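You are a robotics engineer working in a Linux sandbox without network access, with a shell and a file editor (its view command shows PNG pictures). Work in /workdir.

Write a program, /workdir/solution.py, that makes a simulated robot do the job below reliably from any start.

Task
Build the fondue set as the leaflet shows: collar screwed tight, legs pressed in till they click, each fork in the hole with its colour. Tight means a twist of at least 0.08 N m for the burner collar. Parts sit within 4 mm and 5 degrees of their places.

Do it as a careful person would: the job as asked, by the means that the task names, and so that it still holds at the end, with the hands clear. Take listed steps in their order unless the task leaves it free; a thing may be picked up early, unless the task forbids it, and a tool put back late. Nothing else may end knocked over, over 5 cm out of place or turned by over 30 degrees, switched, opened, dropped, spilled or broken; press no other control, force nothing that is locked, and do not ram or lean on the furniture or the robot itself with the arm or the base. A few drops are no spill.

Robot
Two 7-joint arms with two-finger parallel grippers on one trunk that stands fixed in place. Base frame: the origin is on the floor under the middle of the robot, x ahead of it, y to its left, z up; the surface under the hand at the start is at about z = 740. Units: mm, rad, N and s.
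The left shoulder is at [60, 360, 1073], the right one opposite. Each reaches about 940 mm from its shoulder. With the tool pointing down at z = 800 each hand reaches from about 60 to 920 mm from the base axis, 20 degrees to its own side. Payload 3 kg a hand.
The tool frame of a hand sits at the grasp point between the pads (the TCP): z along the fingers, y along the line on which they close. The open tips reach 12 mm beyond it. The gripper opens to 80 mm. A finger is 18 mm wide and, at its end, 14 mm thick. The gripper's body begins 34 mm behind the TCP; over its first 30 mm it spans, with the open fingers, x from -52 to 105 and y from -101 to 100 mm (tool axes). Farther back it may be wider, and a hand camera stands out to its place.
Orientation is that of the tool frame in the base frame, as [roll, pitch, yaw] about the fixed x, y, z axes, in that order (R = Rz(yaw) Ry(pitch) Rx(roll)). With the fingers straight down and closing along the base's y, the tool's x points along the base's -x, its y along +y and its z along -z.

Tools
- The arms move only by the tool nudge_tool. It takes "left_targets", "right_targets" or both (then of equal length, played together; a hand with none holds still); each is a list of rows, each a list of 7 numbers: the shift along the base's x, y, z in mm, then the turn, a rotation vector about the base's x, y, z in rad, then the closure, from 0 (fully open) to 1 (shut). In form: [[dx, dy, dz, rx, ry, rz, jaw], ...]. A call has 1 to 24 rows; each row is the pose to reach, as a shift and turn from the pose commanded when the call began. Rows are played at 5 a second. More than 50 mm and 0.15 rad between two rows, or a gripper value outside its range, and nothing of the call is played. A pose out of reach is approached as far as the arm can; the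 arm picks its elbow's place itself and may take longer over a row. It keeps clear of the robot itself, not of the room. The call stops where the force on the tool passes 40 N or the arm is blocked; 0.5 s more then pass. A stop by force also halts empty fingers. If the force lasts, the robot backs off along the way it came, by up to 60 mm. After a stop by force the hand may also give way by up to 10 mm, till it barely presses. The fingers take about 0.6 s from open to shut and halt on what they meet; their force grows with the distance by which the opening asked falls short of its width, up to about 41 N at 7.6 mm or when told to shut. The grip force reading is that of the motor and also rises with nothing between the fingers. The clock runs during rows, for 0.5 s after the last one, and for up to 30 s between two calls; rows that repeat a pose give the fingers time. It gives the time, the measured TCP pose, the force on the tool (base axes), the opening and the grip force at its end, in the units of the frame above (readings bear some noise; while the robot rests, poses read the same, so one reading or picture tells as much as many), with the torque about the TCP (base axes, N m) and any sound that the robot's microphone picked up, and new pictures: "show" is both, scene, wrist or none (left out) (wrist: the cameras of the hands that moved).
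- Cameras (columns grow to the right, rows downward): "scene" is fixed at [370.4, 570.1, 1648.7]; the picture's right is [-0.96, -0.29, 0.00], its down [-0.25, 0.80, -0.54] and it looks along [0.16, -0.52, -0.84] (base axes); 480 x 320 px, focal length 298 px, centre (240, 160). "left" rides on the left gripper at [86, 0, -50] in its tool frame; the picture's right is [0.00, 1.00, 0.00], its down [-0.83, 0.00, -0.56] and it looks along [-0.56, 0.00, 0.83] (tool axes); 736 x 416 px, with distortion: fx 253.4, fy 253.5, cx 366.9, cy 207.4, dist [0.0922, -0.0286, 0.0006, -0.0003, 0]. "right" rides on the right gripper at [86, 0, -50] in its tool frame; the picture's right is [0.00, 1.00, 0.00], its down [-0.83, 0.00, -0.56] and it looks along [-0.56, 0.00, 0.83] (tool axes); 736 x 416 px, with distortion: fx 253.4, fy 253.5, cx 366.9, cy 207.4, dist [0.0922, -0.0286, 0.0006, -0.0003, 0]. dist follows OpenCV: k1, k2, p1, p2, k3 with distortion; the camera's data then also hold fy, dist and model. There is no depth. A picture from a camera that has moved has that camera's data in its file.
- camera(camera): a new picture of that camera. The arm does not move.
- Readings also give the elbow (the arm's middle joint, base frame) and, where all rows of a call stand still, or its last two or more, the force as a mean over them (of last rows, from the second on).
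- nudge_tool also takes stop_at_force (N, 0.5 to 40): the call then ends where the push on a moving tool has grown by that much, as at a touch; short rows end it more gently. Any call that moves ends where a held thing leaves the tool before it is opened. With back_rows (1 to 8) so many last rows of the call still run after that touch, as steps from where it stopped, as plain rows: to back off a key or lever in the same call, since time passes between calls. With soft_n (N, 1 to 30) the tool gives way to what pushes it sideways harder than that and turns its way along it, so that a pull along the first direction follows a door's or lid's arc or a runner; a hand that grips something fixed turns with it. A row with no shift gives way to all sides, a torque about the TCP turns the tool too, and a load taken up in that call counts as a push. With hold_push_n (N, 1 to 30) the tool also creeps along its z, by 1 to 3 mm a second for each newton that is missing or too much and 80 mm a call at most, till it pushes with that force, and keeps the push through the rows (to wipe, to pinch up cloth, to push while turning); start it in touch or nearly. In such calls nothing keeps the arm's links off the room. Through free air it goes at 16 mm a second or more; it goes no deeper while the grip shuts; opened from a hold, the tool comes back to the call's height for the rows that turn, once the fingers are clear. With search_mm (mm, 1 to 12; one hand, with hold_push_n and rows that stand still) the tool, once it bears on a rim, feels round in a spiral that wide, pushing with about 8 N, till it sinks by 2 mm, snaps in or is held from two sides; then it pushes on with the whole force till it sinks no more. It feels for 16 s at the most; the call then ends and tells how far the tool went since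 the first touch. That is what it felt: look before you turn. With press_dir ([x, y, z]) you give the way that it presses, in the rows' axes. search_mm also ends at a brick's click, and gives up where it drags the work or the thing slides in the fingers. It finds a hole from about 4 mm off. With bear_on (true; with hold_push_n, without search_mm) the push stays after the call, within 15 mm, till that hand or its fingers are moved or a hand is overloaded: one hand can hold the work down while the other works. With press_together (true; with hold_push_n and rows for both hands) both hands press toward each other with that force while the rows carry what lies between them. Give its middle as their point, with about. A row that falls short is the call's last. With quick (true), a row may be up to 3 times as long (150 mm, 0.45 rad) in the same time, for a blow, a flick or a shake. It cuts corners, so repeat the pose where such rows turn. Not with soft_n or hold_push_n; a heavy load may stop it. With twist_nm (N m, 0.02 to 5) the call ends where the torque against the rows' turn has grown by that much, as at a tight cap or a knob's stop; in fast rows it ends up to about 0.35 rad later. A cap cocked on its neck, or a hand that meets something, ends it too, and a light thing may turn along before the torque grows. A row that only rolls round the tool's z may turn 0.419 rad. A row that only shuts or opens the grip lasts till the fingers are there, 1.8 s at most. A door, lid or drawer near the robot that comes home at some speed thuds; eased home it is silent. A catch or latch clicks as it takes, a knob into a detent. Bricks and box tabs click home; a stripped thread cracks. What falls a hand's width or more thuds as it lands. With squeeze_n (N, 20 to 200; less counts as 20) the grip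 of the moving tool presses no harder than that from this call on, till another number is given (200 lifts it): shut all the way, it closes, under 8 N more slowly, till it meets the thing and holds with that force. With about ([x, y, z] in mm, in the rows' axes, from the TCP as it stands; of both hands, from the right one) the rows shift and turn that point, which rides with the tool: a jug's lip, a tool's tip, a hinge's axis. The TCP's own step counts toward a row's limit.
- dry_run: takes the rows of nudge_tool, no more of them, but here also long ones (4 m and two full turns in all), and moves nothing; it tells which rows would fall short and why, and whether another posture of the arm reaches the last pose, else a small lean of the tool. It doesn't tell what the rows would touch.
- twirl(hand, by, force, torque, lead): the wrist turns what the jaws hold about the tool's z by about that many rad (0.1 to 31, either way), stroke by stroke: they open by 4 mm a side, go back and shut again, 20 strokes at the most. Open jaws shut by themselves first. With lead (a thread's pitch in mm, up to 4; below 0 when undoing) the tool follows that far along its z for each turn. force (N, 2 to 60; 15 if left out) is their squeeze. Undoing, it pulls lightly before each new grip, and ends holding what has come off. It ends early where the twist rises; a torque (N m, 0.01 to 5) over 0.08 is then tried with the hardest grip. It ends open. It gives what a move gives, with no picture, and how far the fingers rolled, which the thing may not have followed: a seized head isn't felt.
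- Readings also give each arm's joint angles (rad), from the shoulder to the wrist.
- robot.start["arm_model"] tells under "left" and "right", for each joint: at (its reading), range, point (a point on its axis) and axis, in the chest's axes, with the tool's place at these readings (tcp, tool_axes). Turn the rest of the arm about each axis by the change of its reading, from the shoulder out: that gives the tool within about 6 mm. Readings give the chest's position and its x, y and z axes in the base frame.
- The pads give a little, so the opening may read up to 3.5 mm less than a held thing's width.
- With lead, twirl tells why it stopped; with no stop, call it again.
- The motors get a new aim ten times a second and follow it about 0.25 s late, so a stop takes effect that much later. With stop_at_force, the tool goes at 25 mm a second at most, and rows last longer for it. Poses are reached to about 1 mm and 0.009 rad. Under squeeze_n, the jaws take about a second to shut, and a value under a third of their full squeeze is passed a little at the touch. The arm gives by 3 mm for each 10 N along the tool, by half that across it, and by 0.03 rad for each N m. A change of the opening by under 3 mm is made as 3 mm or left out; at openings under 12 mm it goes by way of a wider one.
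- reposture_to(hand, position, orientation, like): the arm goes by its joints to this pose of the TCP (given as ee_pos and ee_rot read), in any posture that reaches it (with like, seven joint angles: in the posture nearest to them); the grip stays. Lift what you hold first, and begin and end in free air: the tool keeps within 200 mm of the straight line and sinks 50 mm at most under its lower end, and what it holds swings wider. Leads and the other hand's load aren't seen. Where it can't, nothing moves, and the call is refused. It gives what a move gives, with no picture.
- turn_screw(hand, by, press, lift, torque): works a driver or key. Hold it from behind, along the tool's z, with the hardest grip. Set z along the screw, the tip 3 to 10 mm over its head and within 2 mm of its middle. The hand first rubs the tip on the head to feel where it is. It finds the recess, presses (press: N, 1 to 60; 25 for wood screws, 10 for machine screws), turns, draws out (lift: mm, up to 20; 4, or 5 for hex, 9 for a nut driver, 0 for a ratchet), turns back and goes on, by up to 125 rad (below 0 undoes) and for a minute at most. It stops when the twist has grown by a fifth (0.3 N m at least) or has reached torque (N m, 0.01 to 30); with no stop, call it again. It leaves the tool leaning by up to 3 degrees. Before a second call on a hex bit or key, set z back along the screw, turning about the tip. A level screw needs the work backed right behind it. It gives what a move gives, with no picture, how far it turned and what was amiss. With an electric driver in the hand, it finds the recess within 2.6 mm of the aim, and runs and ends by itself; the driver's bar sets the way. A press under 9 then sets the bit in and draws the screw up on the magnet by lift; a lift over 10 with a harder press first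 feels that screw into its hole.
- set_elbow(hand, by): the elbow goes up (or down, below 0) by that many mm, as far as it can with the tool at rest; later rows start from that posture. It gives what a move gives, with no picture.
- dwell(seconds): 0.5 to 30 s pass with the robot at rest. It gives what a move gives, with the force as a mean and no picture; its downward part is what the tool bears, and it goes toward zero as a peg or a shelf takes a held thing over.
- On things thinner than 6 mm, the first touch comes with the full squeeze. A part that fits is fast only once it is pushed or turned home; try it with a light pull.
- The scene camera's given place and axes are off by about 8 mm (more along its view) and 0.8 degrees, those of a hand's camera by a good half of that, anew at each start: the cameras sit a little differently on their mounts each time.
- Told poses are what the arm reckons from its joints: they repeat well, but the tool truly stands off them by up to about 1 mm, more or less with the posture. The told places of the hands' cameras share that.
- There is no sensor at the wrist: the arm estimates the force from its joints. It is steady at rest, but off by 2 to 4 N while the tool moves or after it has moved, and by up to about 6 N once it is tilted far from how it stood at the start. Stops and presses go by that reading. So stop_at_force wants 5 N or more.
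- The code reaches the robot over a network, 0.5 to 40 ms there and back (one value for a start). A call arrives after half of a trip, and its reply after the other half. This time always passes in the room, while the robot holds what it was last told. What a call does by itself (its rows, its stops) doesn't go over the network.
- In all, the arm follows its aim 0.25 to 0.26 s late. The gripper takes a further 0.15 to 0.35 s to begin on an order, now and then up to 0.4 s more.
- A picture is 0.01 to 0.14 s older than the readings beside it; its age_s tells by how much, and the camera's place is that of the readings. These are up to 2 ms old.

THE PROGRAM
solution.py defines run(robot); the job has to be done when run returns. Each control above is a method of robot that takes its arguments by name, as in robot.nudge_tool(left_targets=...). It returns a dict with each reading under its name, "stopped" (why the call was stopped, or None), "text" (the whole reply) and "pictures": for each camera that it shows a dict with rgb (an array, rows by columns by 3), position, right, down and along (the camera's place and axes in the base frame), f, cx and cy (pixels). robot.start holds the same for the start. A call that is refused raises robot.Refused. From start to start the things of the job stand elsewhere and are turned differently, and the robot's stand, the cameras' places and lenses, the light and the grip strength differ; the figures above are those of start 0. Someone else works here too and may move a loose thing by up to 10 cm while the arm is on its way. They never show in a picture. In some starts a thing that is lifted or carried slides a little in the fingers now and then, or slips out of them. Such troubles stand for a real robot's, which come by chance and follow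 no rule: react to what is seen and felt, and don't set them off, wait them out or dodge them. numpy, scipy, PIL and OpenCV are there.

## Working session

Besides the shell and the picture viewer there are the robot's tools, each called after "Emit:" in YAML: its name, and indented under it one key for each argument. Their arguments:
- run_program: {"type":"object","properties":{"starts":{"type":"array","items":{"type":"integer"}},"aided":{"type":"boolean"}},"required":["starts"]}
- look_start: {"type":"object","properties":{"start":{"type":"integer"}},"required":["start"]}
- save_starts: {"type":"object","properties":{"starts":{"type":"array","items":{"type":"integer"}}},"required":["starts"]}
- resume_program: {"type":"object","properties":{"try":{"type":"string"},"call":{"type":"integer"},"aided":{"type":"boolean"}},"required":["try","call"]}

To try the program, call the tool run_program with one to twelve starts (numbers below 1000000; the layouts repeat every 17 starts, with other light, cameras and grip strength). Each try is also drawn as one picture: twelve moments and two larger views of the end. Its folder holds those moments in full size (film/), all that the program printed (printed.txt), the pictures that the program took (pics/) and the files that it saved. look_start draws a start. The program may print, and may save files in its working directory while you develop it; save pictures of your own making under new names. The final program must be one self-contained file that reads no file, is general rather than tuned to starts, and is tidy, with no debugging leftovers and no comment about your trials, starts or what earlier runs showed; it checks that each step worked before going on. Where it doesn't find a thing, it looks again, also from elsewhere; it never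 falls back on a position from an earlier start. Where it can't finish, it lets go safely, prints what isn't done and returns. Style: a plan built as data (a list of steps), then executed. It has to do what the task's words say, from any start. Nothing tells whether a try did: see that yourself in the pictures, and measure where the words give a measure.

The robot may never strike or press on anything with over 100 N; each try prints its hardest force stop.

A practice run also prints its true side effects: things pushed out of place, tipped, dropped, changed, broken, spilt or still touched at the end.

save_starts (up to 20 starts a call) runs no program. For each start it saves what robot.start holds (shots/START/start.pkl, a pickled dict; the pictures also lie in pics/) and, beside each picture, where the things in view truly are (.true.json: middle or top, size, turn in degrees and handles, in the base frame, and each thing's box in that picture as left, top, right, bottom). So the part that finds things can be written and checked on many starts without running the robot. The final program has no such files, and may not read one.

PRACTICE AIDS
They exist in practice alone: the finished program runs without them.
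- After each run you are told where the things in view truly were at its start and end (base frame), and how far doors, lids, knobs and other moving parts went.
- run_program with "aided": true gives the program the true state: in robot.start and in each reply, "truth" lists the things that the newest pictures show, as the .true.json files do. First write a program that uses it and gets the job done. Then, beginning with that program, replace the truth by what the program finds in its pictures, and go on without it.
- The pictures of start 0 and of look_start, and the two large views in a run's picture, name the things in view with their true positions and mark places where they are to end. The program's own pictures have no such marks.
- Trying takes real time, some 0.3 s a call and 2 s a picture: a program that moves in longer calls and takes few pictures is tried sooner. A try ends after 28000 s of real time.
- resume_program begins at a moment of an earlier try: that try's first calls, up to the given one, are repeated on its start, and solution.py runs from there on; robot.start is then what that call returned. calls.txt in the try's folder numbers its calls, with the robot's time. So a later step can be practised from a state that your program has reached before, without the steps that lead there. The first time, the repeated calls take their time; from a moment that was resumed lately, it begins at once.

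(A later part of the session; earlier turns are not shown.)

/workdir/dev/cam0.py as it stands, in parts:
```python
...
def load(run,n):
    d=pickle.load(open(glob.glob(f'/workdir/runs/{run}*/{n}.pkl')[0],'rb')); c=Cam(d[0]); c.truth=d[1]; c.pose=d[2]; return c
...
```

View /workdir/tmp/leaf.png

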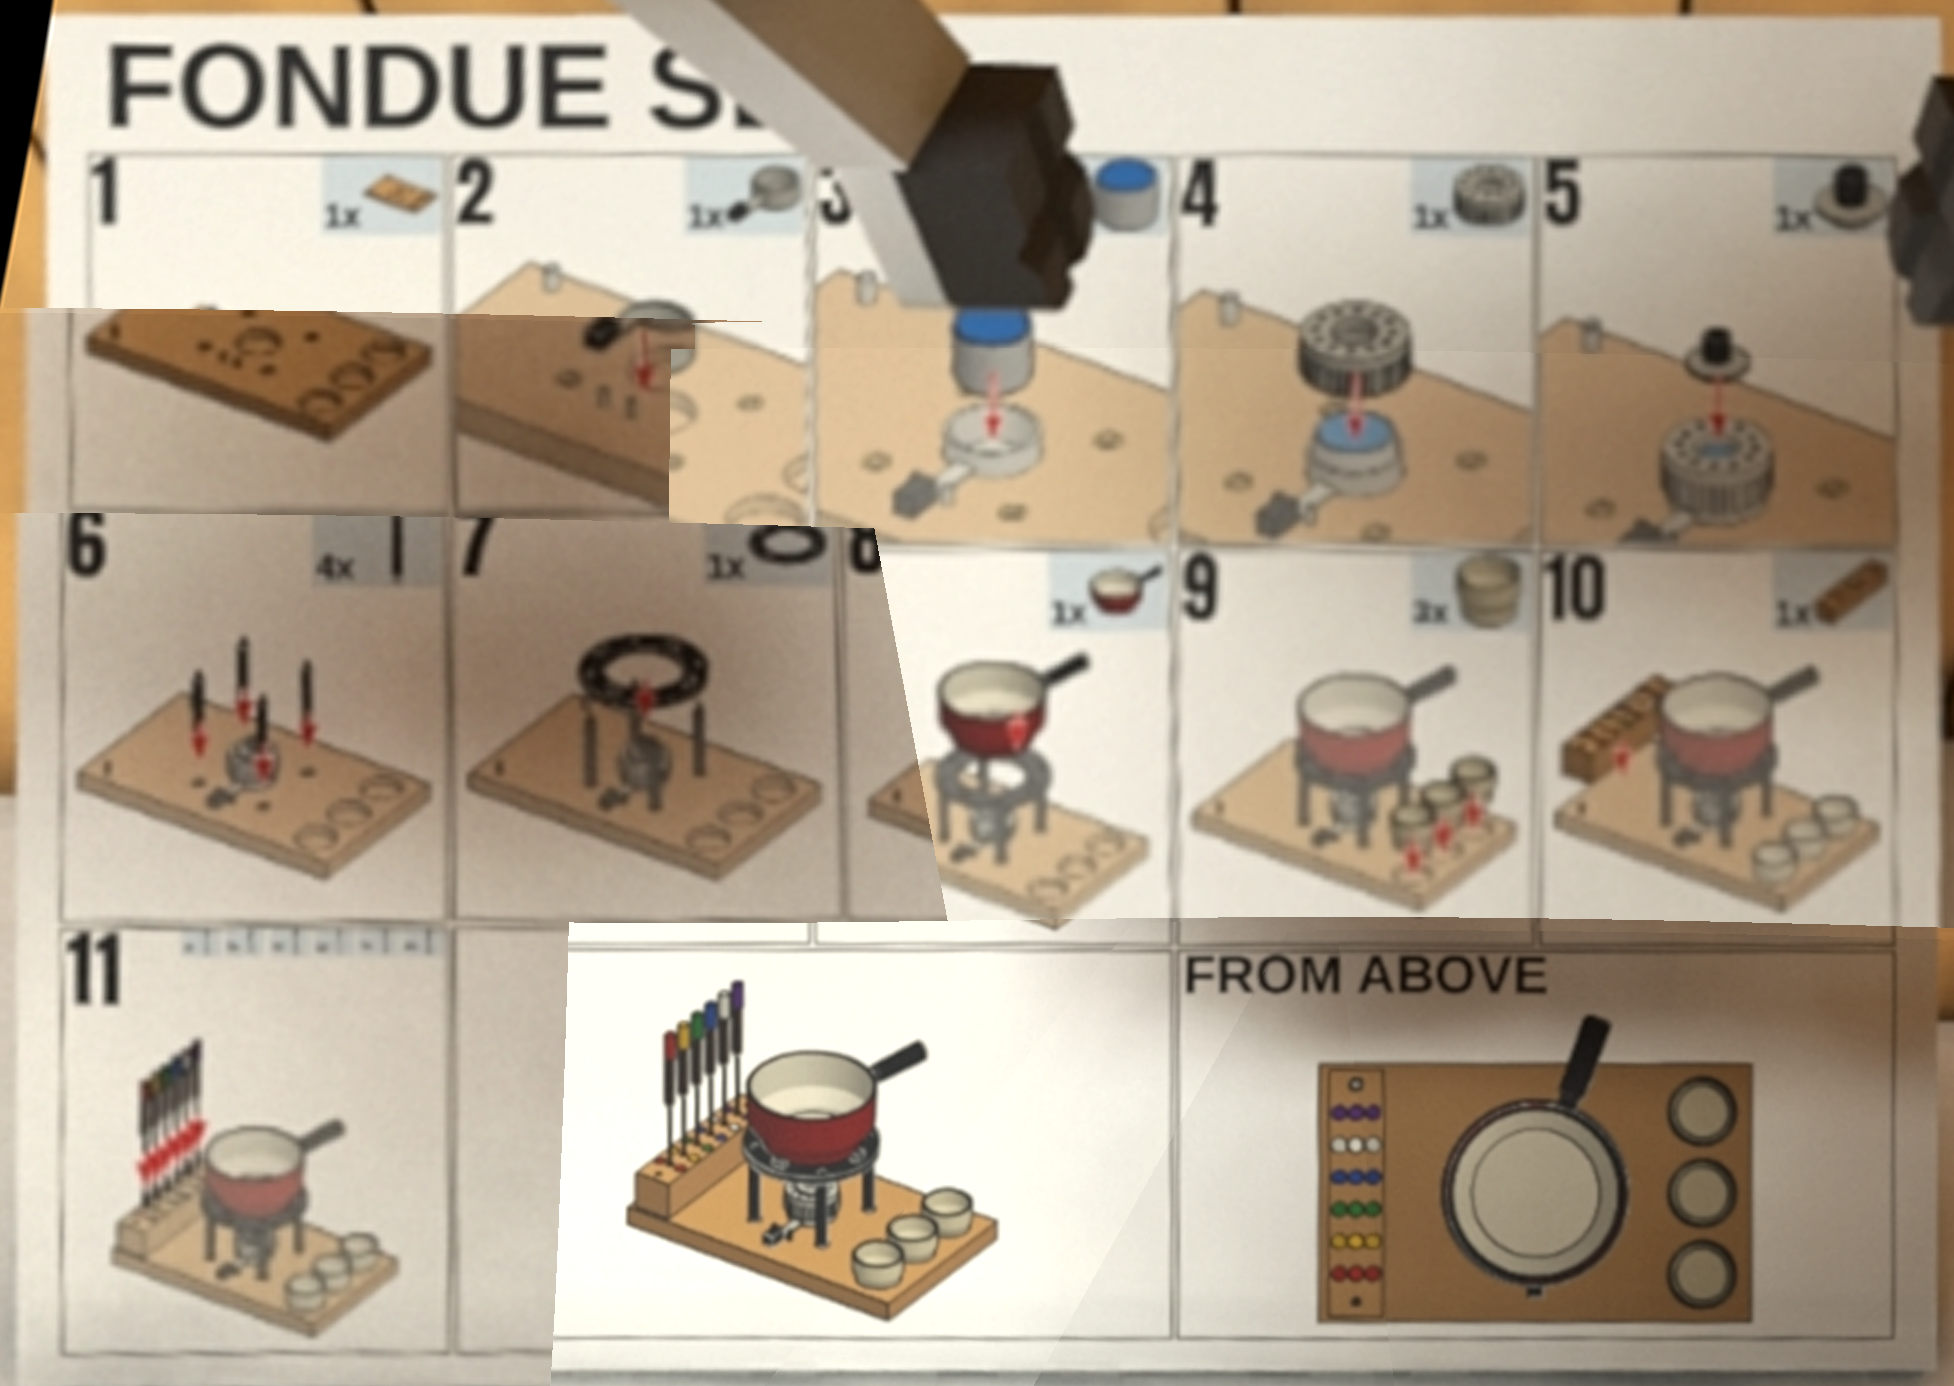

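```bash
cd /workdir && rm tmp/fing.pkl; python3 -c "
import pickle
d=pickle.load(open('shots/0/start.pkl','rb'))
print(d.keys()); print(d['text'][:1500]); print(d['arm_model']['left'])
"; cat runs/004_start0/calls.txt | head -5
```

```text
dict_keys(['stopped', 'text', 't', 'left_ee_pos', 'left_ee_rot', 'left_ft_force', 'left_moment', 'left_opening', 'left_gripper_force', 'left_joint angles', 'left_elbow', 'right_ee_pos', 'right_ee_rot', 'right_ft_force', 'right_moment', 'right_opening', 'right_gripper_force', 'right_joint angles', 'right_elbow', 'chest position', 'chest axes', 'pictures', 'arm_model'])
t: 0.0
left_ee_pos: [471.7, 206.8, 1086.8]
left_ee_rot: [-3.141, 0.0, 3.142]
left_ft_force: [0.0, 0.0, 0.0]
left_moment: [0.0, 0.0, 0.0]
left_opening: 79.9
left_gripper_force: 0.0
left_joint angles: [0.199, -0.342, 0.147, 2.391, 0.056, 1.091, 0.311]
left_elbow: [29.0, 353.9, 1398.1]
right_ee_pos: [489.8, -218.7, 998.2]
right_ee_rot: [-3.142, 0.0, -3.141]
right_ft_force: [0.0, 0.0, 0.0]
right_moment: [0.0, 0.0, 0.0]
right_opening: 79.9
right_gripper_force: 0.1
right_joint angles: [0.204, -0.187, 0.113, 2.484, 0.028, 0.845, 0.297]
right_elbow: [79.0, -345.9, 1399.1]
chest position: [0.0, -0.2, 1073.1]
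chest axes: [[1.0, -0.0002, 0.0], [0.0002, 1.0, 0.0], [0.0, 0.0, 1.0]]
{'at': [0.19827, -0.34243, 0.14696, 2.3911, 0.0555, 1.09101, 0.31119], 'range': [[-2.86234, 2.86234], [-1.72788, 1.72788], [-2.86234, 2.86234], [0.10472, 3.03687], [-2.86234, 2.86234], [-0.57596, 3.12414], [-3.64774, 2.07694]], 'point': [[60.0, 360.0, 0.0], [60.0, 360.0, 0.0], [-44.0, 380.9, 297.7], [29.0, 353.9, 325.1], [388.0, 233.7, 220.5], [388.0, 233.7, 220.5], [471.6, 206.8, 113.5]], 'axis': [[0.0, 0.0, -1.0], [0.1969, 0.9804, 0.0], [0.3292, -0.0661, -0.9419], [0.3301, 0.9427, 0.0492], [-0.8441, 0.2714, 0.4624], [0.3061, 0.952, 0.0], [0.0008, -0.0003, 1.0]], 'slides': [False, False, False, False, False, False, False], 'tcp': [471.6, 206.8, 13.5], 'tool_axes': [[-1.0, 0.0, 0.0008], [0.0, 1.0, 0.0003], [-0.0008, 0.0003, -1.0]]}
1 1.8 s nudge_tool
2 3.3 s nudge_tool
3 5.7 s nudge_tool
4 6.4 s nudge_tool
5 6.4 s camera
```

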